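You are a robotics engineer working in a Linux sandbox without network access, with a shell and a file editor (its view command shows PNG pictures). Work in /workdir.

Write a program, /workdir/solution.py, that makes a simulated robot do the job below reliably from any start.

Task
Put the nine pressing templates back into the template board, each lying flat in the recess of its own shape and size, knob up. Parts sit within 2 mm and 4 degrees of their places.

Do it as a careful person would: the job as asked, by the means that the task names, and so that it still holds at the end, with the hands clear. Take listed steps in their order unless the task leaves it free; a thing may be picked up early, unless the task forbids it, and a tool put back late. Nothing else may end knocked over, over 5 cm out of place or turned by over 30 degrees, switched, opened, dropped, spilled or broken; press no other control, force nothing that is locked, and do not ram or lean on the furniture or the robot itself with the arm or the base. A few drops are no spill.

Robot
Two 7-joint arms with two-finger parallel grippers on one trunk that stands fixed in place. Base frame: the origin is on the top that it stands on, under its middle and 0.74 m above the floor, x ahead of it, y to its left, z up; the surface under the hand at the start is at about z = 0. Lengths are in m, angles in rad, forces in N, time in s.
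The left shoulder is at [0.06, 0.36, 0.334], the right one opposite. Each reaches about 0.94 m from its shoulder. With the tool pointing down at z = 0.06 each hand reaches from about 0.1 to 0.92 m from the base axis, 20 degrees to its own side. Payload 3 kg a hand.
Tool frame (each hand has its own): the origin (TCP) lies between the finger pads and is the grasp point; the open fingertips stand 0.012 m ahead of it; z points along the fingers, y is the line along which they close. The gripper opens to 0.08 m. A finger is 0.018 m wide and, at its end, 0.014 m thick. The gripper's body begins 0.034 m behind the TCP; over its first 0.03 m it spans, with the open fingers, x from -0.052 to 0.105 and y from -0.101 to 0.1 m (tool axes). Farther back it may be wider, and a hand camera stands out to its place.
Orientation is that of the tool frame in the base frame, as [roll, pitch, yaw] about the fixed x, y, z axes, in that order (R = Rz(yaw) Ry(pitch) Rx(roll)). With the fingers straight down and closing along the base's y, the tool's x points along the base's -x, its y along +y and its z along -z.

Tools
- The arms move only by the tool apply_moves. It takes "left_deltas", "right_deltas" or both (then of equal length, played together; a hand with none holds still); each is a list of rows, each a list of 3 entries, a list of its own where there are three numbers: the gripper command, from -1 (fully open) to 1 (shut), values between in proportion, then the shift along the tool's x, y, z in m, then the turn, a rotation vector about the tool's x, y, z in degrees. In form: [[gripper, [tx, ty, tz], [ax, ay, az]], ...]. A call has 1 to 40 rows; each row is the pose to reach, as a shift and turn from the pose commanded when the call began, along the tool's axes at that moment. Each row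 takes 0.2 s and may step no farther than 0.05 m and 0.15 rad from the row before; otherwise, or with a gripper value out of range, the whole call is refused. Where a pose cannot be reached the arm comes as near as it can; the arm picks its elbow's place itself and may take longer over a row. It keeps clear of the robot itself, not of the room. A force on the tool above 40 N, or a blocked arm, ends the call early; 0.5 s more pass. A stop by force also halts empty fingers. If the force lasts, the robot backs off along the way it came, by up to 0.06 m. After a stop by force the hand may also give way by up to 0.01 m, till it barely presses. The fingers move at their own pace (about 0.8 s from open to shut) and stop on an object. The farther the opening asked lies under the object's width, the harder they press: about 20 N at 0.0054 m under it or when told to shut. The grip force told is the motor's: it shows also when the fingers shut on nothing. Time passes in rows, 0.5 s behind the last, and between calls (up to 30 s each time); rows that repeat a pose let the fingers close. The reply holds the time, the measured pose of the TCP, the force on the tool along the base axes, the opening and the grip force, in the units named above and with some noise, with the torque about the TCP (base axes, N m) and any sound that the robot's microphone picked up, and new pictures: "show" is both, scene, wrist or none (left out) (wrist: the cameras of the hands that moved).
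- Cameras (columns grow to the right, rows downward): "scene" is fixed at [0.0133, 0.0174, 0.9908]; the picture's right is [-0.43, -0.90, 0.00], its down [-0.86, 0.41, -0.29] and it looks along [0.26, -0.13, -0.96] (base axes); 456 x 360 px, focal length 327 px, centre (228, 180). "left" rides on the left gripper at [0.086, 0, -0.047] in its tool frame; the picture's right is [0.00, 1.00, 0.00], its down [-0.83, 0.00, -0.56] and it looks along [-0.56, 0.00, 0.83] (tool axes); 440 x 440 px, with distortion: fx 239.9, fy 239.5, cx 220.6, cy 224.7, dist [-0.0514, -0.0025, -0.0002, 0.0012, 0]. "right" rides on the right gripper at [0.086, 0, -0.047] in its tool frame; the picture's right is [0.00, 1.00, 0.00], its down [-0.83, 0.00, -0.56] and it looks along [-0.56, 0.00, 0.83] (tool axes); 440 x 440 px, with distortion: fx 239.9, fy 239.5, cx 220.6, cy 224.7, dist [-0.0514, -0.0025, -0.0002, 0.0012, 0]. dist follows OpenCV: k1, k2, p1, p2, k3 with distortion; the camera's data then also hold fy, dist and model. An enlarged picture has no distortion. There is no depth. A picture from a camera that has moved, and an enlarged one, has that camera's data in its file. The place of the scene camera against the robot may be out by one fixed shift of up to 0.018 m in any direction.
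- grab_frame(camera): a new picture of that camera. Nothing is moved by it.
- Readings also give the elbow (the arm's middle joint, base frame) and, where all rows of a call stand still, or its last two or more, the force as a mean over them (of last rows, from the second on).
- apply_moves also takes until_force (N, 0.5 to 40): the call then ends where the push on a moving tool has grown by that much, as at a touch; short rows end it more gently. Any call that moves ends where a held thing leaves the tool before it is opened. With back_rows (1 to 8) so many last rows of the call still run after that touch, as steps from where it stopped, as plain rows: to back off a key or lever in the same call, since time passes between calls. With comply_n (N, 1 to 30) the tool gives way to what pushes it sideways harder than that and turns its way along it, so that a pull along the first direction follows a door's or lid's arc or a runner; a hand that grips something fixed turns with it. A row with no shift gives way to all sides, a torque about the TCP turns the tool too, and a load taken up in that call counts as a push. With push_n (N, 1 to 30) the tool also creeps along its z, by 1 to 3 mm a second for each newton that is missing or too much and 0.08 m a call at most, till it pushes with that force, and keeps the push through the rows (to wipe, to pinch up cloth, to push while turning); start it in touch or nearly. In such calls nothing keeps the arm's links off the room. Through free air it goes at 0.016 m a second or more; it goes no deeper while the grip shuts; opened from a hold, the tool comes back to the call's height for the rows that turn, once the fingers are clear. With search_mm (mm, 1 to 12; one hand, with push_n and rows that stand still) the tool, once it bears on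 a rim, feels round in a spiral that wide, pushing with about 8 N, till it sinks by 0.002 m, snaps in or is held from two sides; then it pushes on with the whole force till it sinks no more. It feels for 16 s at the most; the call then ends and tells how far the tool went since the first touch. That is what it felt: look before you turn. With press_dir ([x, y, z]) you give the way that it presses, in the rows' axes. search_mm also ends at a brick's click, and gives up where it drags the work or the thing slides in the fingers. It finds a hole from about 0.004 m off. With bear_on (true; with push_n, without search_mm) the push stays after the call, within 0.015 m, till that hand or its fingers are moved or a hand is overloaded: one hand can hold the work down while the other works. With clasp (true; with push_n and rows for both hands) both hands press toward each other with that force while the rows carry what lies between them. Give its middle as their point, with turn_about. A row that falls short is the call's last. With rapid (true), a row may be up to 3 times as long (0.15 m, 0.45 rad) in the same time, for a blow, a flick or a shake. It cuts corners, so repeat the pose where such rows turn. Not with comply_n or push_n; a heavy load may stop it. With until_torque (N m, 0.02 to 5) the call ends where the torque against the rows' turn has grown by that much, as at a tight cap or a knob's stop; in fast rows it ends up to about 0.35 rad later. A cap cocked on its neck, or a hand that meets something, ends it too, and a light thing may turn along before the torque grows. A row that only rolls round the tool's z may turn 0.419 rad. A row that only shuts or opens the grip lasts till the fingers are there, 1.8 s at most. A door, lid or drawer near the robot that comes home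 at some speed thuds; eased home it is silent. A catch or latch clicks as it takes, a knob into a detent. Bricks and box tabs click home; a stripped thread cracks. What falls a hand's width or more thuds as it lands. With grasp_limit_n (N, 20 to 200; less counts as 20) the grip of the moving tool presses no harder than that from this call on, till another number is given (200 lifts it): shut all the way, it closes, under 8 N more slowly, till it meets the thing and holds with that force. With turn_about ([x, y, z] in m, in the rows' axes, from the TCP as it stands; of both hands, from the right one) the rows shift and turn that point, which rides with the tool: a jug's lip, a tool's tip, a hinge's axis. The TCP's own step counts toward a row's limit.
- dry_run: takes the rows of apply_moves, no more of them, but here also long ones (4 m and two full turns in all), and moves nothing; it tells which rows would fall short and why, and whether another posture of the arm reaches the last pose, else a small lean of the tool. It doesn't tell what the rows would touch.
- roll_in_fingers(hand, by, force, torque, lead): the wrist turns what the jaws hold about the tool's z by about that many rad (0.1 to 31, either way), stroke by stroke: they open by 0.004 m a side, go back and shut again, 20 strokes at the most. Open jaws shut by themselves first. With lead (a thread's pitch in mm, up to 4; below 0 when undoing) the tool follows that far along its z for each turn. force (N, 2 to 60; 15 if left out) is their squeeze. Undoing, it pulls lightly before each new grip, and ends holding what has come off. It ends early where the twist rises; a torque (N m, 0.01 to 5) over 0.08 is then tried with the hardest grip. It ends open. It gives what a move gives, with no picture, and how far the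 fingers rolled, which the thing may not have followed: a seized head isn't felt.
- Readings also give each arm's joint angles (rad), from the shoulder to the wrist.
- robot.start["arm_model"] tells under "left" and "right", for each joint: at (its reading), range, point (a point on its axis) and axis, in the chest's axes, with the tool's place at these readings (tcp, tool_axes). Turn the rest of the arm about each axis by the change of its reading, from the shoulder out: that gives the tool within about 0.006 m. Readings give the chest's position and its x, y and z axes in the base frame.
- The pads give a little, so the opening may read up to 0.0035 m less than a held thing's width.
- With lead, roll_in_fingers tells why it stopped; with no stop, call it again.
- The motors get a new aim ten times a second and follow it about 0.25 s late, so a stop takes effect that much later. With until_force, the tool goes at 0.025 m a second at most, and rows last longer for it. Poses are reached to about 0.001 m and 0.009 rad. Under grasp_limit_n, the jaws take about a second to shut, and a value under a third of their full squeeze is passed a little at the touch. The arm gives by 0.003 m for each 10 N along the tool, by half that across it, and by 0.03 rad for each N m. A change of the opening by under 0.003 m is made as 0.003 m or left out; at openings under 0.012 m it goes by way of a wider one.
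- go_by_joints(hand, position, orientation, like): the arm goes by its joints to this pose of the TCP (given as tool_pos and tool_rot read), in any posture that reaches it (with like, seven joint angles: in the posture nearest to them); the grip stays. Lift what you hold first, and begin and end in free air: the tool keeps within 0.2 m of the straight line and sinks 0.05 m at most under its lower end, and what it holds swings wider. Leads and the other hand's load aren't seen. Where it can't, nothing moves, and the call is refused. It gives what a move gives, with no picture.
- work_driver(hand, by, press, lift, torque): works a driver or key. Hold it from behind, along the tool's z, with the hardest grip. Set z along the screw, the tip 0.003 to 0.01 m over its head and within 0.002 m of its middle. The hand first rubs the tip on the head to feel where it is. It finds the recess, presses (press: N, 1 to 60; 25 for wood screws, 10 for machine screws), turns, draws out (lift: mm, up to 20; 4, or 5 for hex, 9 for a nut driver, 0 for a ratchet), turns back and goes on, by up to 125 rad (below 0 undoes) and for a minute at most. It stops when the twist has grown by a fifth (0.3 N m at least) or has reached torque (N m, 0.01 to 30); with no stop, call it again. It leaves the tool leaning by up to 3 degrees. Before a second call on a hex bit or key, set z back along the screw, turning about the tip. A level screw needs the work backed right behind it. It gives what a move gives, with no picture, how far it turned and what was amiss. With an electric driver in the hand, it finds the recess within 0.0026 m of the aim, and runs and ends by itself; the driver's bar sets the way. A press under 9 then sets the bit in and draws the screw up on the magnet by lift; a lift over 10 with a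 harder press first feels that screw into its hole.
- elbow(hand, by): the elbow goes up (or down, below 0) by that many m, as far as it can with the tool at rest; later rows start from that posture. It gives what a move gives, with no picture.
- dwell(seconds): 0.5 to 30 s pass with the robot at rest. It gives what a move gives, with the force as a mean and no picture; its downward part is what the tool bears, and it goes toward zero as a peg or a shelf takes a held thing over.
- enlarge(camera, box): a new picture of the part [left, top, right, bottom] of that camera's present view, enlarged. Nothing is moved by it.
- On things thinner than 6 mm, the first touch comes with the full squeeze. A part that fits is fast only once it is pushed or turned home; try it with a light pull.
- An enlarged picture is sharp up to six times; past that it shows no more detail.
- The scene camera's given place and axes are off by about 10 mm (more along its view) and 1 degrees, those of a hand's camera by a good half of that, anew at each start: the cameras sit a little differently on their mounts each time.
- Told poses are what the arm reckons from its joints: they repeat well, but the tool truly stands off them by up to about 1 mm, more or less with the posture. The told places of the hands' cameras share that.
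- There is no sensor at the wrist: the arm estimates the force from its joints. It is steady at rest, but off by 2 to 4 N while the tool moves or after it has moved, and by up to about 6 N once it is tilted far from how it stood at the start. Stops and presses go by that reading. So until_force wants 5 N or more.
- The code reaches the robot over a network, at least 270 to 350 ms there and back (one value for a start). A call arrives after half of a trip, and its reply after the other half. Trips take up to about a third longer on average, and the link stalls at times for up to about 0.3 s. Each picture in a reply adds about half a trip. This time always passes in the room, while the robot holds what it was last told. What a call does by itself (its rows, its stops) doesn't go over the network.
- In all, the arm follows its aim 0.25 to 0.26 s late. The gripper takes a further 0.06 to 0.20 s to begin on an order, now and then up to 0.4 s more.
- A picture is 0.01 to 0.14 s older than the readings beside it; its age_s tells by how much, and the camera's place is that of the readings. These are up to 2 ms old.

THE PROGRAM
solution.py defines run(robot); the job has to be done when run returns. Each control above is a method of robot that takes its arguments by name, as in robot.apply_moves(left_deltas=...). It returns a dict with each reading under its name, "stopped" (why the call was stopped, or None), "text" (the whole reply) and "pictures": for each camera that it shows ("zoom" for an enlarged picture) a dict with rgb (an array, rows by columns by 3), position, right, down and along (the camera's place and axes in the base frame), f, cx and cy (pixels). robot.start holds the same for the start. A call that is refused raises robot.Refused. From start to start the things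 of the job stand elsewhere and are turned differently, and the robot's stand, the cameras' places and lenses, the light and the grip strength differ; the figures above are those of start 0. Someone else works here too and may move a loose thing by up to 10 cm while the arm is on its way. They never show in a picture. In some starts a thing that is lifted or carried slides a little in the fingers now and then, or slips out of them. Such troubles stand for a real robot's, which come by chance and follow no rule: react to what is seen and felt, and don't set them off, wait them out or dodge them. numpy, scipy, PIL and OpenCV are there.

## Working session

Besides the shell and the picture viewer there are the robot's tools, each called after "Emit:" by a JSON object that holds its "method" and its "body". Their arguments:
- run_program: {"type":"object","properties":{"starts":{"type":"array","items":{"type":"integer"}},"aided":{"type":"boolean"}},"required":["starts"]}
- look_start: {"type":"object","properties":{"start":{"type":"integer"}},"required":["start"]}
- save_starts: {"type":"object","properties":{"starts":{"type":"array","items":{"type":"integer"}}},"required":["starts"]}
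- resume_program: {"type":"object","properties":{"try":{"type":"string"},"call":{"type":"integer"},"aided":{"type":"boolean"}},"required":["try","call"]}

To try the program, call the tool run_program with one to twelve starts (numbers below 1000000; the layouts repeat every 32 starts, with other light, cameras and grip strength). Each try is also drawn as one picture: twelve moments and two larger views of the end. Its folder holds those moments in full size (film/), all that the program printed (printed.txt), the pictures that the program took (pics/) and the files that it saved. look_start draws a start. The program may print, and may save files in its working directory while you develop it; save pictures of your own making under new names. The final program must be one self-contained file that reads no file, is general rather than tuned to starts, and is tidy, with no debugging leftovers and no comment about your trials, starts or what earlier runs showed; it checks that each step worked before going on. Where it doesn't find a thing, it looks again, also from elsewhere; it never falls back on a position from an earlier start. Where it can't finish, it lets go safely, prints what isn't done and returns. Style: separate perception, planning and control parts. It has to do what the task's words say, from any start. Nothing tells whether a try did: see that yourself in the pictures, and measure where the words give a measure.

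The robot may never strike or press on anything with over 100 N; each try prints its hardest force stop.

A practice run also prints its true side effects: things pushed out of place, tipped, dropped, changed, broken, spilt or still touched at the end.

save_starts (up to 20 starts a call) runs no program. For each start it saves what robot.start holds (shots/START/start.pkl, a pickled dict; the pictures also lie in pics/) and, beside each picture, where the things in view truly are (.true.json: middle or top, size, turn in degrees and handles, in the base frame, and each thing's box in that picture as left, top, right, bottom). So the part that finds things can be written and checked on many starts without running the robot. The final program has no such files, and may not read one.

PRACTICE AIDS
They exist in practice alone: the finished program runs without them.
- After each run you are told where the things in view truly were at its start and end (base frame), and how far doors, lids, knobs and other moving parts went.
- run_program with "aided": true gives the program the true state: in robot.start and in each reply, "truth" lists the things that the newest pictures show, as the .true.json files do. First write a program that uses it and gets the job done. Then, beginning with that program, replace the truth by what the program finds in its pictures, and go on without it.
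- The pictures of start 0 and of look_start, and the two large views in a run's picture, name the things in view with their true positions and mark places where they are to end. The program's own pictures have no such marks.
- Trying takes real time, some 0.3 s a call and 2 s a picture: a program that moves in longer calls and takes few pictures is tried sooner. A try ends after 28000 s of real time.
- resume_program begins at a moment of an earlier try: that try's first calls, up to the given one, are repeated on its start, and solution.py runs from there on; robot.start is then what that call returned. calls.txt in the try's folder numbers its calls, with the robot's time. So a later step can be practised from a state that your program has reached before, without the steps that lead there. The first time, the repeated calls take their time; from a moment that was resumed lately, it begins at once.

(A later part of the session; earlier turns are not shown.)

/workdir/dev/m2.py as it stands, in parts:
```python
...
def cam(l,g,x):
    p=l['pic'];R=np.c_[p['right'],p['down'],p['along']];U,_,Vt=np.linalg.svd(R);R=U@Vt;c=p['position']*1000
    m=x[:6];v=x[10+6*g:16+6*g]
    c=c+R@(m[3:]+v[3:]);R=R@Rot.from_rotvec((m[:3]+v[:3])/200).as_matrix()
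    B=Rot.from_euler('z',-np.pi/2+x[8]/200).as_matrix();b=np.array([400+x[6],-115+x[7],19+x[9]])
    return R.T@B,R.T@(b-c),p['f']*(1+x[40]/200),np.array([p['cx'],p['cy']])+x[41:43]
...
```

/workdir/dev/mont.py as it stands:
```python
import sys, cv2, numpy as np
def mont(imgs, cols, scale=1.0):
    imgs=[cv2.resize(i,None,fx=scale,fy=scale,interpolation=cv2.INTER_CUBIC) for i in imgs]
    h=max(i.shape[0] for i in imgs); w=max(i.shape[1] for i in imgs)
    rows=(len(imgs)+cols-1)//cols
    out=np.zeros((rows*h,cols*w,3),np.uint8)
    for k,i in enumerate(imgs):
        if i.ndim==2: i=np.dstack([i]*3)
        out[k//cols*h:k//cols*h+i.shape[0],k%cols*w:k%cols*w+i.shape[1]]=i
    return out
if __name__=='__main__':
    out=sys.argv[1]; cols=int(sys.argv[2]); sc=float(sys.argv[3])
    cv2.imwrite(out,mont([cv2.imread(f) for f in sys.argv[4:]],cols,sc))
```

View /workdir/view/a.png

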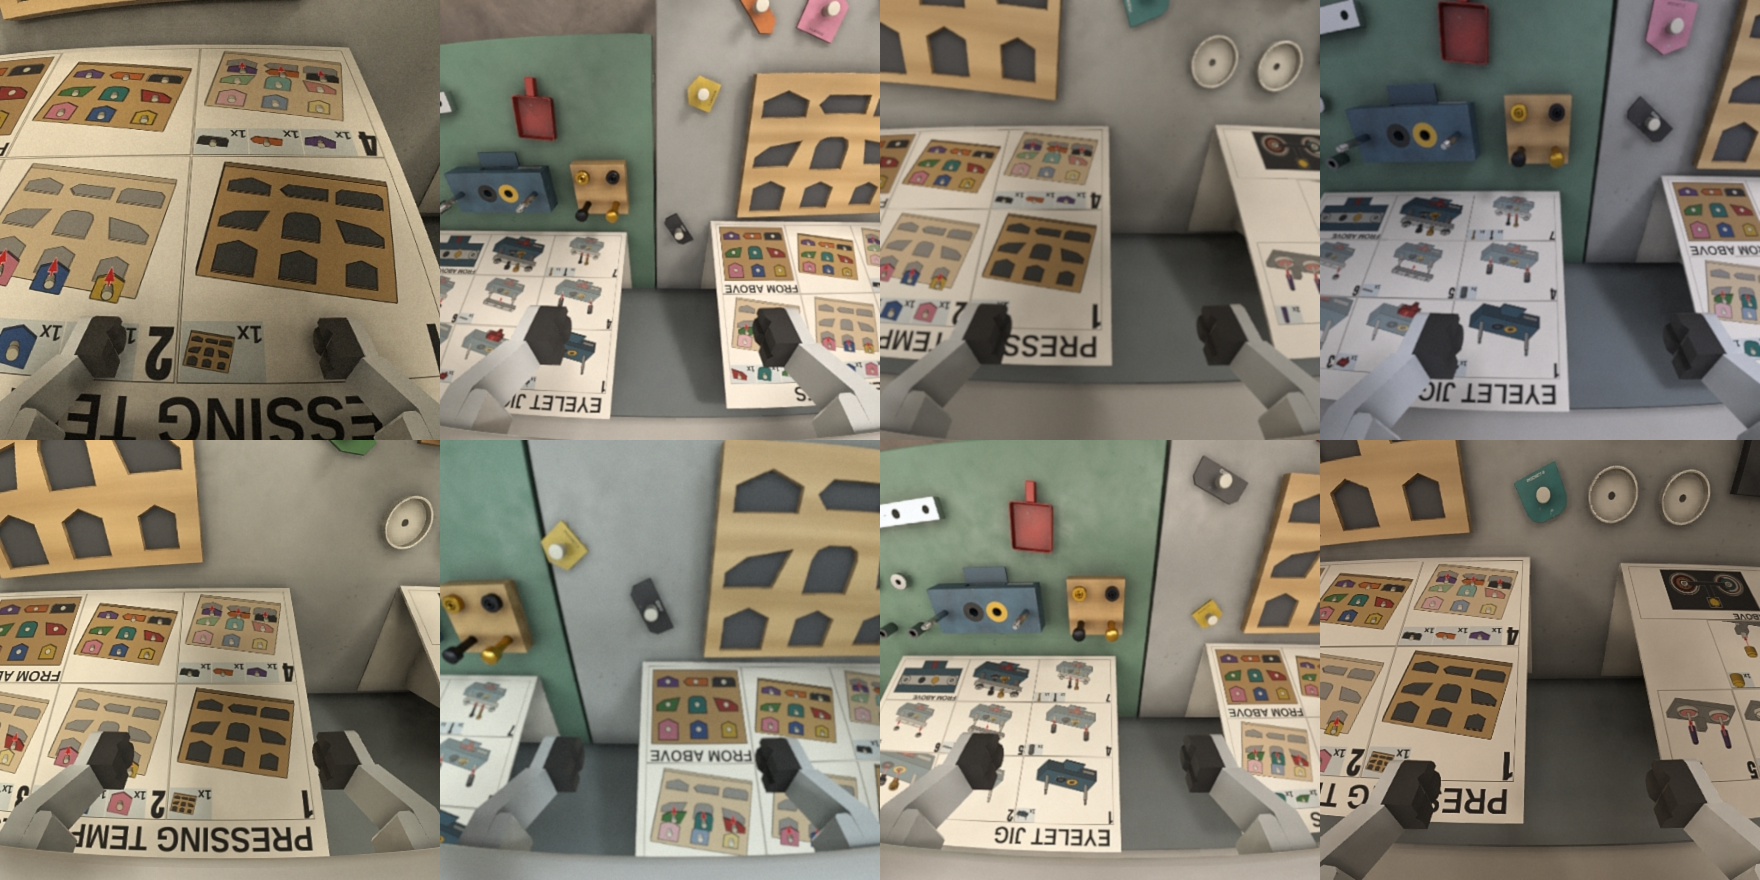

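```bash
cd /workdir; mkdir -p parts; cat > parts/10_head.py <<'E'
"""Put the nine pressing templates into their recesses in the template board.

Parts of this file:
  shapes      what the templates, the board and the hand look like
  perception  pictures -> poses of board and templates, camera mounts, heights
  planning    kinematics, clearances, grasps and routes
  control     the robot's calls
  the job     survey, pick, insert, check

Poses are 4 x 4 matrices in the base frame; lengths are in metres.
"""
import math
from dataclasses import dataclass

import cv2
import numpy as np
from scipy import ndimage
from scipy.optimize import least_squares
from scipy.spatial.transform import Rotation

HANDS = ("right", "left")


# ---------------------------------------------------------------------------
# Shapes
# ---------------------------------------------------------------------------

def make_pose(rotation=None, position=(0.0, 0.0, 0.0)):
    pose = np.eye(4)
    if rotation is not None:
        pose[:3, :3] = rotation
    pose[:3, 3] = position
    return pose


def rot_z(angle):
    angle = np.asarray(angle, float)
    c, s, o = np.cos(angle), np.sin(angle), np.zeros_like(angle)
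    return np.stack([c, -s, o, s, c, o, o, o, o + 1], -1).reshape(angle.shape + (3, 3))


def rot_y(angle):
    angle = np.asarray(angle, float)
    c, s, o = np.cos(angle), np.sin(angle), np.zeros_like(angle)
    return np.stack([c, o, s, o, o + 1, o, -s, o, c], -1).reshape(angle.shape + (3, 3))


def flat_pose(x, y, z, yaw):
    return make_pose(rot_z(yaw), (x, y, z))


def from_step(step):
    """Pose of a six-vector: shift, then rotation vector."""
    return make_pose(Rotation.from_rotvec(step[3:]).as_matrix(), step[:3])


def to_step(pose):
    return np.r_[pose[:3, 3], Rotation.from_matrix(pose[:3, :3]).as_rotvec()]


def inverse(pose):
    return make_pose(pose[:3, :3].T, -pose[:3, :3].T @ pose[:3, 3])


def moved(pose, points):
    return np.asarray(points, float) @ pose[:3, :3].T + pose[:3, 3]


def raised(pose, height):
    return make_pose(None, (0.0, 0.0, height)) @ pose


def yaw_of(pose):
    return math.atan2(pose[1, 0], pose[0, 0])


def tilt_of(pose):
    return math.acos(np.clip(pose[2, 2], -1.0, 1.0))


def wrapped(angle):
    return (angle + np.pi) % (2 * np.pi) - np.pi


def at_height(points, z):
    points = np.asarray(points, float)
    return np.c_[points, np.broadcast_to(z, len(points))]


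def circle(radius, count=16):
    angles = np.arange(count) * 2 * np.pi / count
    return radius * np.c_[np.cos(angles), np.sin(angles)]


def box_corners(xs, ys, zs):
    return np.array([(x, y, z) for x in xs for y in ys for z in zs], float)


def border_samples(polygon, spacing):
    """Points along an anticlockwise polygon, clear of its corners, and their outward normals."""
    points, normals = [], []
    for start, end in zip(polygon, np.roll(polygon, -1, 0)):
        length = np.linalg.norm(end - start)
        along = (end - start) / length
        steps = np.linspace(0.002, length - 0.002, max(2, int(length / spacing)))
        points.append(start + steps[:, None] * along)
        normals.append(np.tile((along[1], -along[0]), (len(steps), 1)))
    return np.concatenate(points), np.concatenate(normals)


PLATE_THICKNESS = 0.006
KNOB_TOP = 0.024
KNOB_RADIUS = 0.0075
BOARD_HEIGHT = 0.019
BOARD_OUTLINE = np.array([(-0.136, -0.115), (0.136, -0.115), (0.136, 0.115), (-0.136, 0.115)])
RECESS_DEPTH = 0.005
# A recess wall from rim to felt: (distance outside the plate's outline, depth).
RECESS_WALL = np.array([(0.0015, 0.0), (0.00062, 0.0009), (0.00062, 0.0045)])
WOOD_TINT = np.array([0.115, 0.30])


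@dataclass(eq=False)
class Template:
    """A plate with a knob. Its frame lies under the knob, on the plate's underside."""
    name: str
    outline: np.ndarray   # anticlockwise, seen from above
    seat: np.ndarray      # its pose in the board's frame, whose origin is the middle of the top
    tint: np.ndarray      # colour against a grey ground; zero for the black one

    @property
    def is_black(self):
        return not self.tint.any()

    def plate_corners(self):
        return np.r_[at_height(self.outline, 0.0), at_height(self.outline, PLATE_THICKNESS)]


def define_template(name, cell, knob, tint, outline):
    """A template from millimetre figures about its cell of the board."""
    seat = np.add(cell, knob) / 1000
    return Template(name, np.subtract(outline, knob) / 1000,
                    flat_pose(*seat, -RECESS_DEPTH, 0.0), np.array(tint, float))


TEMPLATES = [
    define_template("small pocket", (-88, 75), (0, 0), (0.10, 0.70),
                    [(-20, 21), (-20, -13.3), (0, -23), (20, -13.3), (20, 21)]),
    define_template("medium pocket", (0, 75), (0, 0), (-0.17, -0.45),
                    [(-23.5, 24.5), (-23.5, -15.1), (0, -26.5), (23.5, -15.1), (23.5, 24.5)]),
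    define_template("large pocket", (88, 75), (0, 0), (0.27, 0.02),
                    [(-27, 28), (-27, -17), (0, -30), (27, -17), (27, 28)]),
    define_template("red collar", (-88, 0), (0, 0), (0.52, 0.32),
                    [(-33, 19), (-33, 3), (-12, -13), (35, -21), (22, 19)]),
    define_template("round pocket", (0, 0), (0, 0), (-0.42, -0.27),
                    [(-26, 26), (-26, -11), (-22, -21), (-12, -26), (12, -26), (22, -21),
                     (26, -11), (26, 26)]),
    define_template("green collar", (88, 0), (0, 0), (-0.29, 0.18),
                    [(-22, 19), (-35, -21), (12, -13), (33, 3), (33, 19)]),
    define_template("cuff", (-88, -75), (0, 0), (0.0, 0.0),
                    [(-36, 17), (-36, -7), (-28, -15), (28, -15), (36, -7), (36, 17)]),
    define_template("placket", (0, -75), (0, 0), (0.33, 0.50),
                    [(-36, 13), (-36, -11), (26, -11), (37, 1), (26, 13)]),
    define_template("flap", (88, -75), (0, 0), (0.15, -0.29),
                    [(-32, 17), (-32, -4), (0, -17), (32, -4), (32, 17)]),
]
KNOB_POINTS = np.r_[at_height(circle(KNOB_RADIUS), PLATE_THICKNESS),
                    at_height(circle(KNOB_RADIUS), KNOB_TOP)]

FINGERTIP = 0.012
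# The hand camera in the tool frame; its axes are the picture's right, its down and its view.
HAND_CAMERA = make_pose(np.array([[0, 1, 0], [-0.828, 0, -0.5607], [-0.5607, 0, 0.828]]).T,
                        (0.086, 0.0, -0.047))


def gripper_solids(opening):
    """Convex point sets in the tool frame that hold what the hand camera sees of the hand."""
    solids = [box_corners((-0.03, 0.021), (-0.1, 0.1), (-0.038, -0.036))]
    for side in (-1, 1):
        inner = opening / 2
        pad = box_corners((-0.010, 0.010), side * (inner + np.array([0.0, 0.014])),
                          (-0.009, FINGERTIP))
        root = box_corners((-0.011, 0.011), side * (inner + np.array([0.0, 0.028])), (-0.036,))
        solids += [pad, np.r_[pad[pad[:, 2] < 0], root]]
    return solids
E
cat > parts/20_perception.py <<'E'


# ---------------------------------------------------------------------------
# Perception: pictures and colours
# ---------------------------------------------------------------------------

TINT_AXES = np.array([[1, -1, 0], [1, 1, -2], [1, 1, 1]]).T / np.array([2 ** 0.5, 6 ** 0.5, 3])


def tints(rgb):
    """Two log-colour components, which shade leaves alone, and the log-lightness."""
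    return np.log(rgb + 8.0) @ TINT_AXES


def find_grey(rgb_pictures):
    """The tint that grey things have in a camera."""
    colours = np.concatenate([tints(rgb[::3, ::3].reshape(-1, 3)) for rgb in rgb_pictures])
    colours = colours[(colours[:, 2] > 4.2) & (colours[:, 2] < 5.4), :2]
    grey = np.array([0.015, 0.045])
    for radius in (0.15, 0.10, 0.06, 0.04):
        near = colours[np.linalg.norm(colours - grey, axis=1) < radius]
        if len(near) > 20:
            grey = np.median(near, 0)
    return np.r_[grey, 0.0]


def ramp(values, low, high):
    return np.clip((values - low) / (high - low), 0.0, 1.0)


def hue_likeness(colours, tint, spread):
    """How far colours share a tint's hue and have at least a good part of its strength."""
    strength = np.linalg.norm(tint)
    along = colours[..., :2] @ tint / strength
    across = colours[..., :2] @ np.array([-tint[1], tint[0]]) / strength
    width = spread * (0.3 + np.abs(along))
    return np.exp(-0.5 * (across / width) ** 2) * ramp(along / strength, 0.35, 0.7)


def black_likeness(colours, lightness):
    """How far colours are neutral and no lighter than the given log-lightness."""
    neutral = 1 - ramp(np.linalg.norm(colours[..., :2], axis=-1), 0.10, 0.22)
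    return neutral * (1 - ramp(colours[..., 2] - lightness, 0.12, 0.40))


@dataclass
class Grid:
    """A patch of the table as an array: rows run along x, columns along y."""
    corner: np.ndarray
    cell: float
    shape: tuple

    @classmethod
    def around(cls, centre, reach, cell):
        reach = np.broadcast_to(reach, 2)
        return cls(np.asarray(centre[:2]) - reach, cell, tuple(int(2 * r / cell) + 1 for r in reach))

    def points(self):
        return np.moveaxis(np.indices(self.shape), 0, -1) * self.cell + self.corner

    def place(self, index):
        return self.corner + np.asarray(index) * self.cell

    def index(self, points):
        return (np.asarray(points)[..., :2] - self.corner) / self.cell


class View:
    """A picture without distortion, its camera's pose, and what the hand hides in it."""

    def __init__(self, picture):
        self.rgb = cv2.GaussianBlur(np.asarray(picture["rgb"], np.float32), (0, 0), 0.6)
        axes = np.c_[picture["right"], picture["down"], picture["along"]]
        self.told_pose = make_pose(Rotation.from_matrix(axes).as_matrix(), picture["position"])
        self.pose = self.told_pose
        self.focal = float(picture["f"])
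        self.centre = np.array([picture["cx"], picture["cy"]]) - 0.5
        self.size = np.array(self.rgb.shape[1::-1])
        self.grey = np.zeros(3)
        self.hidden = np.zeros(self.rgb.shape[:2], np.uint8)

    @property
    def position(self):
        return self.pose[:3, 3]

    def local(self, points):
        return (np.asarray(points, float) - self.position) @ self.pose[:3, :3]

    def project(self, points):
        local = self.local(points)
        return local[..., :2] / np.maximum(local[..., 2:], 1e-3) * self.focal + self.centre

    def rays(self, pixels):
        flat = (pixels - self.centre) / self.focal
        return np.concatenate([flat, np.ones_like(flat[..., :1])], -1) @ self.pose[:3, :3].T

    def pixels_per_metre(self, point):
        return self.focal / max(self.local(point)[2], 0.02)

    def silhouette(self, solids, margin):
        """Mask of convex solids, grown by a margin in metres."""
        mask = np.zeros_like(self.hidden)
        for points in solids:
            hull = cv2.convexHull(np.round(self.project(points)).astype(np.int32))
            cv2.fillConvexPoly(mask, hull, 1)
            width = 2 * margin * self.pixels_per_metre(points.mean(0))
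            cv2.polylines(mask, [hull], True, 1, int(np.clip(width, 1, 200)))
        return mask

    def shows(self, pixels, covered=None):
        """Which pixels lie in the picture and are not hidden."""
        hidden = self.hidden if covered is None else self.hidden | covered
        inside = ((pixels >= 3) & (pixels < self.size - 4)).all(-1)
        index = np.where(inside[..., None], pixels + 0.5, 0).astype(int)
        return inside & (hidden[index[..., 1], index[..., 0]] == 0)

    def sample(self, pixels):
        """Colours at a two-dimensional array of pixels."""
        return cv2.remap(self.rgb, np.clip(pixels, -9, 9999).astype(np.float32), None,
                         cv2.INTER_LINEAR, borderMode=cv2.BORDER_REPLICATE)

    def colours(self, rgb):
        return tints(rgb) - self.grey

    def median_colour(self, points, covered=None):
        pixels = self.project(points)
        pixels = pixels[self.shows(pixels, covered)]
        if len(pixels) < 4:
            return None
        return np.median(self.colours(self.sample(pixels[None])[0]), 0)

    def from_above(self, grid, z):
        """The colours of a level plane on a grid, and where the picture shows it."""
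        points = np.dstack([grid.points(), np.full(grid.shape, z)])
        pixels = self.project(points)
        return self.colours(self.sample(pixels)), self.shows(pixels)


# ---------------------------------------------------------------------------
# Perception: fitting a shape to its edges
# ---------------------------------------------------------------------------

@dataclass
class Fit:
    pose: np.ndarray
    support: float            # share of the visible outline that has an edge where it should
    count: int                # number of such edge points
    information: np.ndarray   # inverse covariance of a step from the pose

    def spread(self):
        """Standard deviations of the pose's shift and turn along its own axes."""
        return np.sqrt(np.diag(np.linalg.inv(self.information)))


class TemplateModel:
    """The outline of a plate, as the border of its colour."""

    def __init__(self, template):
        self.template = template
        self.points, self.normals = border_samples(template.outline, 0.0015)
        self.inner = at_height(np.r_[self.points - 0.002 * self.normals,
                                     self.points - 0.004 * self.normals], PLATE_THICKNESS)

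    def outline(self, view, pose):
        eye = moved(inverse(pose), view.position)
        side_seen = ((eye[:2] - self.points) * self.normals).sum(1) > 0
        on_top = side_seen != (eye[2] > PLATE_THICKNESS / 2)
        return at_height(self.points, on_top * PLATE_THICKNESS), self.normals

    def covered(self, view, pose):
        return view.silhouette([moved(pose, KNOB_POINTS)], 0.0015)

    def colour(self, view, pose):
        """The colour inside the outline, if it is this template's."""
        colour = view.median_colour(moved(pose, self.inner), self.covered(view, pose))
        if colour is None:
            return None
        if self.template.is_black:
            return colour if np.linalg.norm(colour[:2]) < 0.15 else None
        return colour if hue_likeness(colour, self.template.tint, 0.14) > 0.3 else None

    def likeness(self, view, pose):
        colour = self.colour(view, pose)
        if self.template.is_black:
            lightness = 4.2 if colour is None else colour[2]
            return lambda colours: black_likeness(colours, lightness)
        if colour is None:
            return lambda colours: hue_likeness(colours, self.template.tint, 0.12)
        return lambda colours: hue_likeness(colours, colour[:2], 0.06)


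class BoardModel:
    """The board's outline and its empty recesses, as the border of the wood."""

    def __init__(self, filled=()):
        self.rim, self.rim_normals = border_samples(BOARD_OUTLINE, 0.005)
        self.filled = list(filled)
        self.walls, self.wall_normals = np.zeros((0, 2)), np.zeros((0, 2))
        for template in TEMPLATES:
            if template not in self.filled:
                points, normals = border_samples(template.outline + template.seat[:2, 3], 0.0025)
                self.walls = np.r_[self.walls, points]
                self.wall_normals = np.r_[self.wall_normals, normals]

    def outline(self, view, pose):
        eye = moved(inverse(pose), view.position)
        side_seen = ((eye[:2] - self.rim) * self.rim_normals).sum(1) > 0
        slope = ((eye[:2] - self.walls) * self.wall_normals).sum(1) / eye[2]
        level = RECESS_WALL[np.argmin(RECESS_WALL[:, 0] + slope[:, None] * RECESS_WALL[:, 1], 1)]
        walls = at_height(self.walls + level[:, :1] * self.wall_normals, -level[:, 1])
        return (np.r_[at_height(self.rim, side_seen * -BOARD_HEIGHT), walls],
                np.r_[self.rim_normals, -self.wall_normals])

    def covered(self, view, pose):
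        return view.silhouette([moved(pose @ t.seat, KNOB_POINTS) for t in self.filled], 0.0015)

    def likeness(self, view, pose):
        return lambda colours: hue_likeness(colours, WOOD_TINT, 0.13)


def find_edges(view, pixels, normals, reach, likeness):
    """Along each normal, the offset in pixels at which a colour ends (nan where it doesn't)."""
    offsets = np.arange(-reach - 3.0, reach + 3.01, 0.5)
    lines = pixels[:, None] + offsets[:, None] * normals[:, None]
    along = normals[:, None, ::-1] * (1, -1)
    rgb = sum(view.sample(lines + k * along) for k in (-1.2, 0.0, 1.2)) / 3
    inside = likeness(view.colours(rgb))
    change = np.linalg.norm(rgb[:, 7:-3] - rgb[:, 3:-7], axis=2)
    border = inside[:, :-10] - inside[:, 10:]
    peak = (change[:, 1:-1] >= change[:, :-2]) & (change[:, 1:-1] >= change[:, 2:])
    usable = peak & (border[:, 1:-1] > 0.3) & (change[:, 1:-1] > 5.0)
    nearness = 1 - 0.3 * (offsets[6:-6] / max(reach, 1.0)) ** 2
    score = usable * border[:, 1:-1] * np.sqrt(change[:, 1:-1]) * nearness
    best = score.argmax(1) + 1
    rows = np.arange(len(best))
    before, top, after = (change[rows, best + k] for k in (-1, 0, 1))
    fine = np.clip(0.5 * (after - before) / np.maximum(2 * top - before - after, 1e-6), -1, 1)
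    return np.where(score.max(1) > 0, offsets[best + 5] + 0.5 * fine, np.nan)


def measure_outline(model, view, pose, reach):
    """Visible outline points of a model, their picture normals and the edges found for them."""
    points, normals = model.outline(view, pose)
    pixels = view.project(moved(pose, points))
    shown = view.shows(pixels, model.covered(view, pose))
    if not shown.any():
        return np.zeros((0, 3)), np.zeros((0, 2)), np.zeros((0, 2))
    points, normals, pixels = points[shown], at_height(normals[shown], 0.0), pixels[shown]
    outward = view.project(moved(pose, points + 1e-4 * normals)) - pixels
    along = view.project(moved(pose, points + 1e-4 * np.cross(normals, (0, 0, 1)))) - pixels
    across = along[:, ::-1] * (1, -1) / np.linalg.norm(along, axis=1, keepdims=True)
    across *= np.sign((across * outward).sum(1, keepdims=True))
    scale = np.median([view.pixels_per_metre(p) for p in moved(pose, points[::8])])
    offsets = find_edges(view, pixels, across, round(np.clip(reach * scale, 2, 60)),
                         model.likeness(view, pose))
    return points, across, pixels + offsets[:, None] * across


def edge_errors(view, pose, points, across, edges):
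    """Distances in pixels from outline points to their edges, and their change with the pose."""
    local = view.local(moved(pose, points))
    errors = ((edges - view.project(moved(pose, points))) * across).sum(1)
    pull = np.c_[across, -(across * local[:, :2]).sum(1) / local[:, 2]] * view.focal / local[:, 2:]
    pull = pull @ view.pose[:3, :3].T @ pose[:3, :3]
    return errors, np.c_[pull, np.cross(points, pull)]


EDGE_NOISE = 1.5   # pixels; generous, since neighbouring edge points err together


def fit_pose(model, views, guess, leeway, reaches):
    """Fit a model to its edges. `leeway` is how far each part of the guess may be off (shift and
    turn in its own axes), `reaches` how far to search for the edges in successive rounds."""
    stiffness = np.diag(1 / np.square(leeway))
    pose, information, hits, total = guess, stiffness, 0, 0
    for reach in reaches:
        outlines = [measure_outline(model, view, pose, reach) for view in views]
        total = sum(len(points) for points, _, _ in outlines)
        for _ in range(5):
            information, hits = stiffness.copy(), 0
            pull = -stiffness @ to_step(inverse(guess) @ pose)
            for view, (points, across, edges) in zip(views, outlines):
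                found = ~np.isnan(edges[:, 0])
                errors, slopes = edge_errors(view, pose, points[found], across[found], edges[found])
                scale = view.pixels_per_metre(pose[:3, 3])
                weights = (1 + (errors / max(0.8, 0.3 * reach * scale)) ** 2) ** -2 / EDGE_NOISE ** 2
                information += slopes.T @ (slopes * weights[:, None])
                pull += slopes.T @ (errors * weights)
                hits += int((np.abs(errors) < max(1.0, 0.0005 * scale)).sum())
            pose = pose @ from_step(np.linalg.solve(information, pull))
    return Fit(pose, hits / max(total, 1), hits, information)


FLAT = np.array([0.03, 0.03, 1e-5, 1e-5, 1e-5, 0.5])
FREE = np.array([0.03, 0.03, 0.03, 0.3, 0.3, 0.5])
WIDE_SEARCH = (0.008, 0.005, 0.003, 0.0015, 0.0008, 0.0008)
CLOSE_SEARCH = (0.003, 0.0015, 0.0008, 0.0008)


# ---------------------------------------------------------------------------
# Perception: finding the board and the templates
# ---------------------------------------------------------------------------

def turned_patterns(paint, radius, cell, count):
    """A pattern drawn at `count` yaws. `paint(canvas, to_pixels)` draws it."""
    half = int(radius / cell) + 1
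    for yaw in np.arange(count) * 2 * np.pi / count:
        def to_pixels(polygon, turn=rot_z(yaw)[:2, :2]):
            return np.round((polygon @ turn.T / cell + half)[:, ::-1] * 16).astype(np.int32)
        canvas = np.zeros((2 * half + 1, 2 * half + 1), np.float32)
        paint(canvas, to_pixels)
        yield yaw, canvas / np.abs(canvas).sum()


def best_matches(evidence, patterns):
    """For each cell the best score among the patterns centred there, and that pattern's yaw."""
    scores = np.full(evidence.shape, -1.0, np.float32)
    yaws = np.zeros(evidence.shape)
    for yaw, pattern in patterns:
        score = cv2.filter2D(evidence.astype(np.float32), -1, pattern,
                             borderType=cv2.BORDER_CONSTANT)
        yaws[score > scores] = yaw
        scores = np.maximum(scores, score)
    return scores, yaws


def paint_board(canvas, to_pixels):
    cv2.fillConvexPoly(canvas, to_pixels(BOARD_OUTLINE * 1.13), -1.0, shift=4)
    cv2.fillConvexPoly(canvas, to_pixels(BOARD_OUTLINE), 1.0, shift=4)
    for template in TEMPLATES:
        cv2.fillConvexPoly(canvas, to_pixels(template.outline + template.seat[:2, 3]), -2.0, shift=4)


def search_board(view, grid, filled=(), z=BOARD_HEIGHT):
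    """Find the board anywhere on a grid; all six parts of its pose are fitted."""
    colours, shown = view.from_above(grid, z)
    evidence = (2 * hue_likeness(colours, WOOD_TINT, 0.15) - 1) * shown
    scores, yaws = best_matches(evidence, turned_patterns(paint_board, 0.205, grid.cell, 90))
    index = np.unravel_index(scores.argmax(), scores.shape)
    guess = flat_pose(*grid.place(index), z, yaws[index])
    fit = fit_pose(BoardModel(filled), [view], guess, (0.03, 0.03, 0.02, 0.03, 0.03, 0.2),
                   (0.012,) + WIDE_SEARCH)
    return fit if scores[index] > 0.1 and fit.support > 0.45 and fit.count > 60 else None


def plate_evidence(template, colours, cell):
    """How much each cell of a view from above looks like this template's plate."""
    if not template.is_black:
        return hue_likeness(colours, template.tint, 0.12)
    size = int(0.05 / cell) | 1
    lightness = cv2.GaussianBlur(colours[..., 2].astype(np.float32), (0, 0), 1.0)
    ground = ndimage.grey_closing(ndimage.grey_opening(lightness, size // 2), size)
    return black_likeness(colours, ground - 0.65)


def has_knob(view, pose):
    """Whether a pale knob stands where the pose puts it; None if that place is hidden."""
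    knob = view.median_colour(moved(pose, at_height(circle(0.003), KNOB_TOP)))
    if knob is None:
        return None
    return bool(np.linalg.norm(knob[:2]) < 0.17 and knob[2] > 4.3)


def search_template(template, view, grid, z):
    """Fits of a template lying flat at about height z anywhere on a grid, best first."""
    colours, shown = view.from_above(grid, z + PLATE_THICKNESS * 0.7)
    likeness = plate_evidence(template, colours, grid.cell) * shown
    density = cv2.blur(likeness, (int(0.04 / grid.cell),) * 2)
    peaks = np.argwhere((density > 0.2) & (density == ndimage.maximum_filter(density, 0.04 // grid.cell)))
    if not len(peaks):
        return []

    def paint(canvas, to_pixels):
        cv2.fillConvexPoly(canvas, to_pixels(template.outline), -1.0, shift=4)
        cv2.polylines(canvas, [to_pixels(template.outline)], True, -1.0, int(0.02 / grid.cell), shift=4)
        cv2.fillConvexPoly(canvas, to_pixels(template.outline), 1.5, shift=4)
        cv2.fillConvexPoly(canvas, to_pixels(circle(0.01)), 0.0, shift=4)

    patterns = list(turned_patterns(paint, 0.054, grid.cell, 60))
    evidence = (2 * likeness - 1) * shown
    model, half, fits = TemplateModel(template), int(0.07 / grid.cell), []
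    for peak in sorted(peaks, key=lambda p: -density[tuple(p)])[:14]:
        low = np.maximum(peak - half, 0)
        patch = evidence[low[0]:peak[0] + half + 1, low[1]:peak[1] + half + 1]
        options = []
        for part in np.array_split(np.arange(len(patterns)), 6):
            scores, yaws = best_matches(patch, [patterns[k] for k in part])
            index = np.unravel_index(scores.argmax(), scores.shape)
            options.append((scores[index], flat_pose(*grid.place(low + index), z, yaws[index])))
        top = max(score for score, _ in options)
        for score, guess in options:
            if score > max(0.35, top - 0.12):
                fit = fit_pose(model, [view], guess, FLAT + (0, 0, 0.004, 0, 0, 0), WIDE_SEARCH[1:])
                if fit.count > 25 and has_knob(view, fit.pose) and model.colour(view, fit.pose) is not None:
                    fits.append(fit)
    return sorted(fits, key=lambda fit: -fit.support)
E
cat > dev/lib.py <<'E'
import glob,pickle,sys,cv2,numpy as np
sys.path.insert(0,'/workdir/dev')
from mont import mont
for _f in sorted(glob.glob('/workdir/parts/*.py')):
    exec(compile(open(_f).read(),_f,'exec'))
np.set_printoptions(precision=2,suppress=True,linewidth=200)
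def draw(view,model,pose,reach=0.001,scale=2,im=None):
    if im is None:
        im=np.clip(view.rgb[...,::-1],0,255).astype(np.uint8).copy(); im[view.hidden>0]//=2
        im=cv2.resize(im,None,fx=scale,fy=scale,interpolation=cv2.INTER_CUBIC)
    P,A,E=measure_outline(model,view,pose,reach)
    if len(P):
      U=view.project(moved(pose,P))
      for u,e in zip(U,E):
        ok=np.linalg.norm(u-e)<max(1,0.0005*view.pixels_per_metre(pose[:3,3]))
        cv2.circle(im,tuple(((u+.5)*scale-.5).round().astype(int)),1,(0,255,0) if ok else (0,0,255),-1)
    return im
def desc(T): return f'{(T[:3,3]*1000).round(2)} yaw {np.degrees(yaw_of(T)):.2f} tilt {np.degrees(tilt_of(T)):.2f}'
E
cat > dev/t2.py <<'E'
from lib import *
import json,time
for i in range(32):
    s=pickle.load(open(f'shots/{i}/start.pkl','rb'));v=View(s['pictures']['scene']);v.grey=find_grey([v.rgb])
    T={t['name']:t for t in json.load(open(f'shots/{i}/pics/000_scene.true.json'))['things']}
    t0=time.time();f=search_board(v,Grid.around((0.4,0),(0.5,0.9),0.004));b=T['template board']
    print(i,v.grey[:2],f and (round(f.support,2),f.count,((f.pose[:3,3]-b['centre'])*1000-[0,0,9]).round(0).tolist(),round(np.degrees(yaw_of(f.pose))-b['yaw'],1)),round(time.time()-t0,1))
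E
python3 dev/t2.py
```

```text
0 [0.01 0.04] (0.91, 760, [17.0, -11.0, -15.0], np.float64(-1.5)) 0.9
1 [0.   0.02] (0.95, 795, [18.0, -6.0, -5.0], np.float64(0.1)) 0.9
2 [0.03 0.09] (0.91, 760, [1.0, -26.0, -1.0], np.float64(0.2)) 0.8
3 [0.01 0.02] (0.93, 774, [-4.0, 15.0, 15.0], np.float64(-0.2)) 0.8
4 [0.03 0.08] (0.91, 760, [1.0, 7.0, 7.0], np.float64(0.4)) 0.8
5 [0.02 0.05] (0.92, 765, [-14.0, -16.0, 8.0], np.float64(-0.1)) 0.8
6 [0.04 0.11] (0.79, 658, [-6.0, 13.0, -6.0], np.float64(0.3)) 0.8
7 [0.02 0.07] (0.78, 650, [4.0, -2.0, 18.0], np.float64(0.6)) 0.8
8 [0.02 0.07] (0.96, 801, [11.0, -8.0, 17.0], np.float64(0.9)) 0.9
9 [0.02 0.04] (0.93, 779, [19.0, -4.0, 14.0], np.float64(-1.1)) 0.8
10 [-0.01  0.03] (0.93, 778, [3.0, 8.0, 11.0], np.float64(0.1)) 0.9
11 [ 0.01 -0.  ] (0.92, 767, [-9.0, -21.0, 13.0], np.float64(0.7)) 0.7
12 [0.03 0.08] (0.82, 688, [-31.0, -7.0, 6.0], np.float64(0.2)) 0.8
13 [0.01 0.06] (0.92, 766, [-20.0, -10.0, -15.0], np.float64(-0.5)) 0.8
14 [-0.    0.03] (0.98, 814, [-9.0, -5.0, -8.0], np.float64(-0.3)) 0.8
15 [-0.02 -0.01] (0.76, 632, [4.0, 22.0, 19.0], np.float64(0.9)) 0.9
16 [-0.01  0.04] (0.93, 773, [-23.0, -0.0, 19.0], np.float64(-0.7)) 0.9
17 [0.01 0.02] (0.98, 817, [13.0, -8.0, -1.0], np.float64(1.0)) 0.9
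18 [0.07 0.15] (0.92, 766, [22.0, 22.0, 5.0], np.float64(-0.3)) 0.8
19 [0.04 0.09] (0.91, 761, [19.0, -5.0, 9.0], np.float64(0.5)) 1.0
20 [0.05 0.12] (0.98, 819, [7.0, -11.0, -5.0], np.float64(-0.7)) 0.9
21 [-0.01  0.01] (0.91, 763, [18.0, -36.0, 11.0], np.float64(-0.2)) 0.8
22 [0.01 0.03] (0.92, 771, [-2.0, 3.0, 39.0], np.float64(-0.1)) 0.8
23 [0.02 0.04] (0.95, 789, [-13.0, -3.0, 2.0], np.float64(-0.3)) 0.9
24 [0.05 0.1 ] (0.93, 773, [1.0, 14.0, 10.0], np.float64(0.0)) 0.8
25 [0.02 0.03] (0.94, 786, [-21.0, -2.0, 4.0], np.float64(0.3)) 0.8
26 [0.02 0.05] (0.91, 756, [1.0, 10.0, 7.0], np.float64(-0.4)) 0.9
27 [0.04 0.11] (0.91, 755, [15.0, -1.0, 38.0], np.float64(0.0)) 0.8
28 [-0.01 -0.01] (0.92, 768, [21.0, 12.0, -40.0], np.float64(1.1)) 0.8
29 [0.07 0.12] (0.92, 771, [23.0, -2.0, 19.0], np.float64(-0.1)) 0.8
30 [0.01 0.03] (0.92, 770, [-14.0, 20.0, 5.0], np.float64(0.1)) 0.8
31 [0.02 0.06] (0.92, 769, [-9.0, 3.0, -6.0], np.float64(-0.1)) 0.8
```

```bash
cd /workdir; ls; ls parts dev runs; cat parts/10_head.py
```

```text
dev
parts
pics
runs
shots
solution.py
start0
view
dev:
col.py
explore_base.py
kin.py
kin0.py
layouts.py
lib.py
m1.py
m2.py
mont.py
show.py
t1.py
t2.py
x.npy

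parts:
10_head.py
20_perception.py

runs:
002_start1
004_start0
005_start0
006_start0
007_start0
008_start0
009_start0
"""Put the nine pressing templates into their recesses in the template board.

Parts of this file:
  shapes      what the templates, the board and the hand look like
  perception  pictures -> poses of board and templates, camera mounts, heights
  planning    kinematics, clearances, grasps and routes
  control     the robot's calls
  the job     survey, pick, insert, check

Poses are 4 x 4 matrices in the base frame; lengths are in metres.
"""
import math
from dataclasses import dataclass

import cv2
import numpy as np
from scipy import ndimage
from scipy.optimize import least_squares
from scipy.spatial.transform import Rotation

HANDS = ("right", "left")


# ---------------------------------------------------------------------------
# Shapes
# ---------------------------------------------------------------------------

def make_pose(rotation=None, position=(0.0, 0.0, 0.0)):
    pose = np.eye(4)
    if rotation is not None:
        pose[:3, :3] = rotation
    pose[:3, 3] = position
    return pose


def rot_z(angle):
    angle = np.asarray(angle, float)
    c, s, o = np.cos(angle), np.sin(angle), np.zeros_like(angle)
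    return np.stack([c, -s, o, s, c, o, o, o, o + 1], -1).reshape(angle.shape + (3, 3))


def rot_y(angle):
    angle = np.asarray(angle, float)
    c, s, o = np.cos(angle), np.sin(angle), np.zeros_like(angle)
    return np.stack([c, o, s, o, o + 1, o, -s, o, c], -1).reshape(angle.shape + (3, 3))


def flat_pose(x, y, z, yaw):
    return make_pose(rot_z(yaw), (x, y, z))


def from_step(step):
    """Pose of a six-vector: shift, then rotation vector."""
    return make_pose(Rotation.from_rotvec(step[3:]).as_matrix(), step[:3])


def to_step(pose):
    return np.r_[pose[:3, 3], Rotation.from_matrix(pose[:3, :3]).as_rotvec()]


def inverse(pose):
    return make_pose(pose[:3, :3].T, -pose[:3, :3].T @ pose[:3, 3])


def moved(pose, points):
    return np.asarray(points, float) @ pose[:3, :3].T + pose[:3, 3]


def raised(pose, height):
    return make_pose(None, (0.0, 0.0, height)) @ pose


def yaw_of(pose):
    return math.atan2(pose[1, 0], pose[0, 0])


def tilt_of(pose):
    return math.acos(np.clip(pose[2, 2], -1.0, 1.0))


def wrapped(angle):
    return (angle + np.pi) % (2 * np.pi) - np.pi


def at_height(points, z):
    points = np.asarray(points, float)
    return np.c_[points, np.broadcast_to(z, len(points))]


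def circle(radius, count=16):
    angles = np.arange(count) * 2 * np.pi / count
    return radius * np.c_[np.cos(angles), np.sin(angles)]


def box_corners(xs, ys, zs):
    return np.array([(x, y, z) for x in xs for y in ys for z in zs], float)


def border_samples(polygon, spacing):
    """Points along an anticlockwise polygon, clear of its corners, and their outward normals."""
    points, normals = [], []
    for start, end in zip(polygon, np.roll(polygon, -1, 0)):
        length = np.linalg.norm(end - start)
        along = (end - start) / length
        steps = np.linspace(0.002, length - 0.002, max(2, int(length / spacing)))
        points.append(start + steps[:, None] * along)
        normals.append(np.tile((along[1], -along[0]), (len(steps), 1)))
    return np.concatenate(points), np.concatenate(normals)


PLATE_THICKNESS = 0.006
KNOB_TOP = 0.024
KNOB_RADIUS = 0.0075
BOARD_HEIGHT = 0.019
BOARD_OUTLINE = np.array([(-0.136, -0.115), (0.136, -0.115), (0.136, 0.115), (-0.136, 0.115)])
RECESS_DEPTH = 0.005
# A recess wall from rim to felt: (distance outside the plate's outline, depth).
RECESS_WALL = np.array([(0.0015, 0.0), (0.00062, 0.0009), (0.00062, 0.0045)])
WOOD_TINT = np.array([0.115, 0.30])


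@dataclass(eq=False)
class Template:
    """A plate with a knob. Its frame lies under the knob, on the plate's underside."""
    name: str
    outline: np.ndarray   # anticlockwise, seen from above
    seat: np.ndarray      # its pose in the board's frame, whose origin is the middle of the top
    tint: np.ndarray      # colour against a grey ground; zero for the black one

    @property
    def is_black(self):
        return not self.tint.any()

    def plate_corners(self):
        return np.r_[at_height(self.outline, 0.0), at_height(self.outline, PLATE_THICKNESS)]


def define_template(name, cell, knob, tint, outline):
    """A template from millimetre figures about its cell of the board."""
    seat = np.add(cell, knob) / 1000
    return Template(name, np.subtract(outline, knob) / 1000,
                    flat_pose(*seat, -RECESS_DEPTH, 0.0), np.array(tint, float))


TEMPLATES = [
    define_template("small pocket", (-88, 75), (0, 0), (0.10, 0.70),
                    [(-20, 21), (-20, -13.3), (0, -23), (20, -13.3), (20, 21)]),
    define_template("medium pocket", (0, 75), (0, 0), (-0.17, -0.45),
                    [(-23.5, 24.5), (-23.5, -15.1), (0, -26.5), (23.5, -15.1), (23.5, 24.5)]),
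    define_template("large pocket", (88, 75), (0, 0), (0.27, 0.02),
                    [(-27, 28), (-27, -17), (0, -30), (27, -17), (27, 28)]),
    define_template("red collar", (-88, 0), (0, 0), (0.52, 0.32),
                    [(-33, 19), (-33, 3), (-12, -13), (35, -21), (22, 19)]),
    define_template("round pocket", (0, 0), (0, 0), (-0.42, -0.27),
                    [(-26, 26), (-26, -11), (-22, -21), (-12, -26), (12, -26), (22, -21),
                     (26, -11), (26, 26)]),
    define_template("green collar", (88, 0), (0, 0), (-0.29, 0.18),
                    [(-22, 19), (-35, -21), (12, -13), (33, 3), (33, 19)]),
    define_template("cuff", (-88, -75), (0, 0), (0.0, 0.0),
                    [(-36, 17), (-36, -7), (-28, -15), (28, -15), (36, -7), (36, 17)]),
    define_template("placket", (0, -75), (0, 0), (0.33, 0.50),
                    [(-36, 13), (-36, -11), (26, -11), (37, 1), (26, 13)]),
    define_template("flap", (88, -75), (0, 0), (0.15, -0.29),
                    [(-32, 17), (-32, -4), (0, -17), (32, -4), (32, 17)]),
]
KNOB_POINTS = np.r_[at_height(circle(KNOB_RADIUS), PLATE_THICKNESS),
                    at_height(circle(KNOB_RADIUS), KNOB_TOP)]

FINGERTIP = 0.012
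# The hand camera in the tool frame; its axes are the picture's right, its down and its view.
HAND_CAMERA = make_pose(np.array([[0, 1, 0], [-0.828, 0, -0.5607], [-0.5607, 0, 0.828]]).T,
                        (0.086, 0.0, -0.047))


def gripper_solids(opening):
    """Convex point sets in the tool frame that hold what the hand camera sees of the hand."""
    solids = [box_corners((-0.03, 0.021), (-0.1, 0.1), (-0.038, -0.036))]
    for side in (-1, 1):
        inner = opening / 2
        pad = box_corners((-0.010, 0.010), side * (inner + np.array([0.0, 0.014])),
                          (-0.009, FINGERTIP))
        root = box_corners((-0.011, 0.011), side * (inner + np.array([0.0, 0.028])), (-0.036,))
        solids += [pad, np.r_[pad[pad[:, 2] < 0], root]]
    return solids
```

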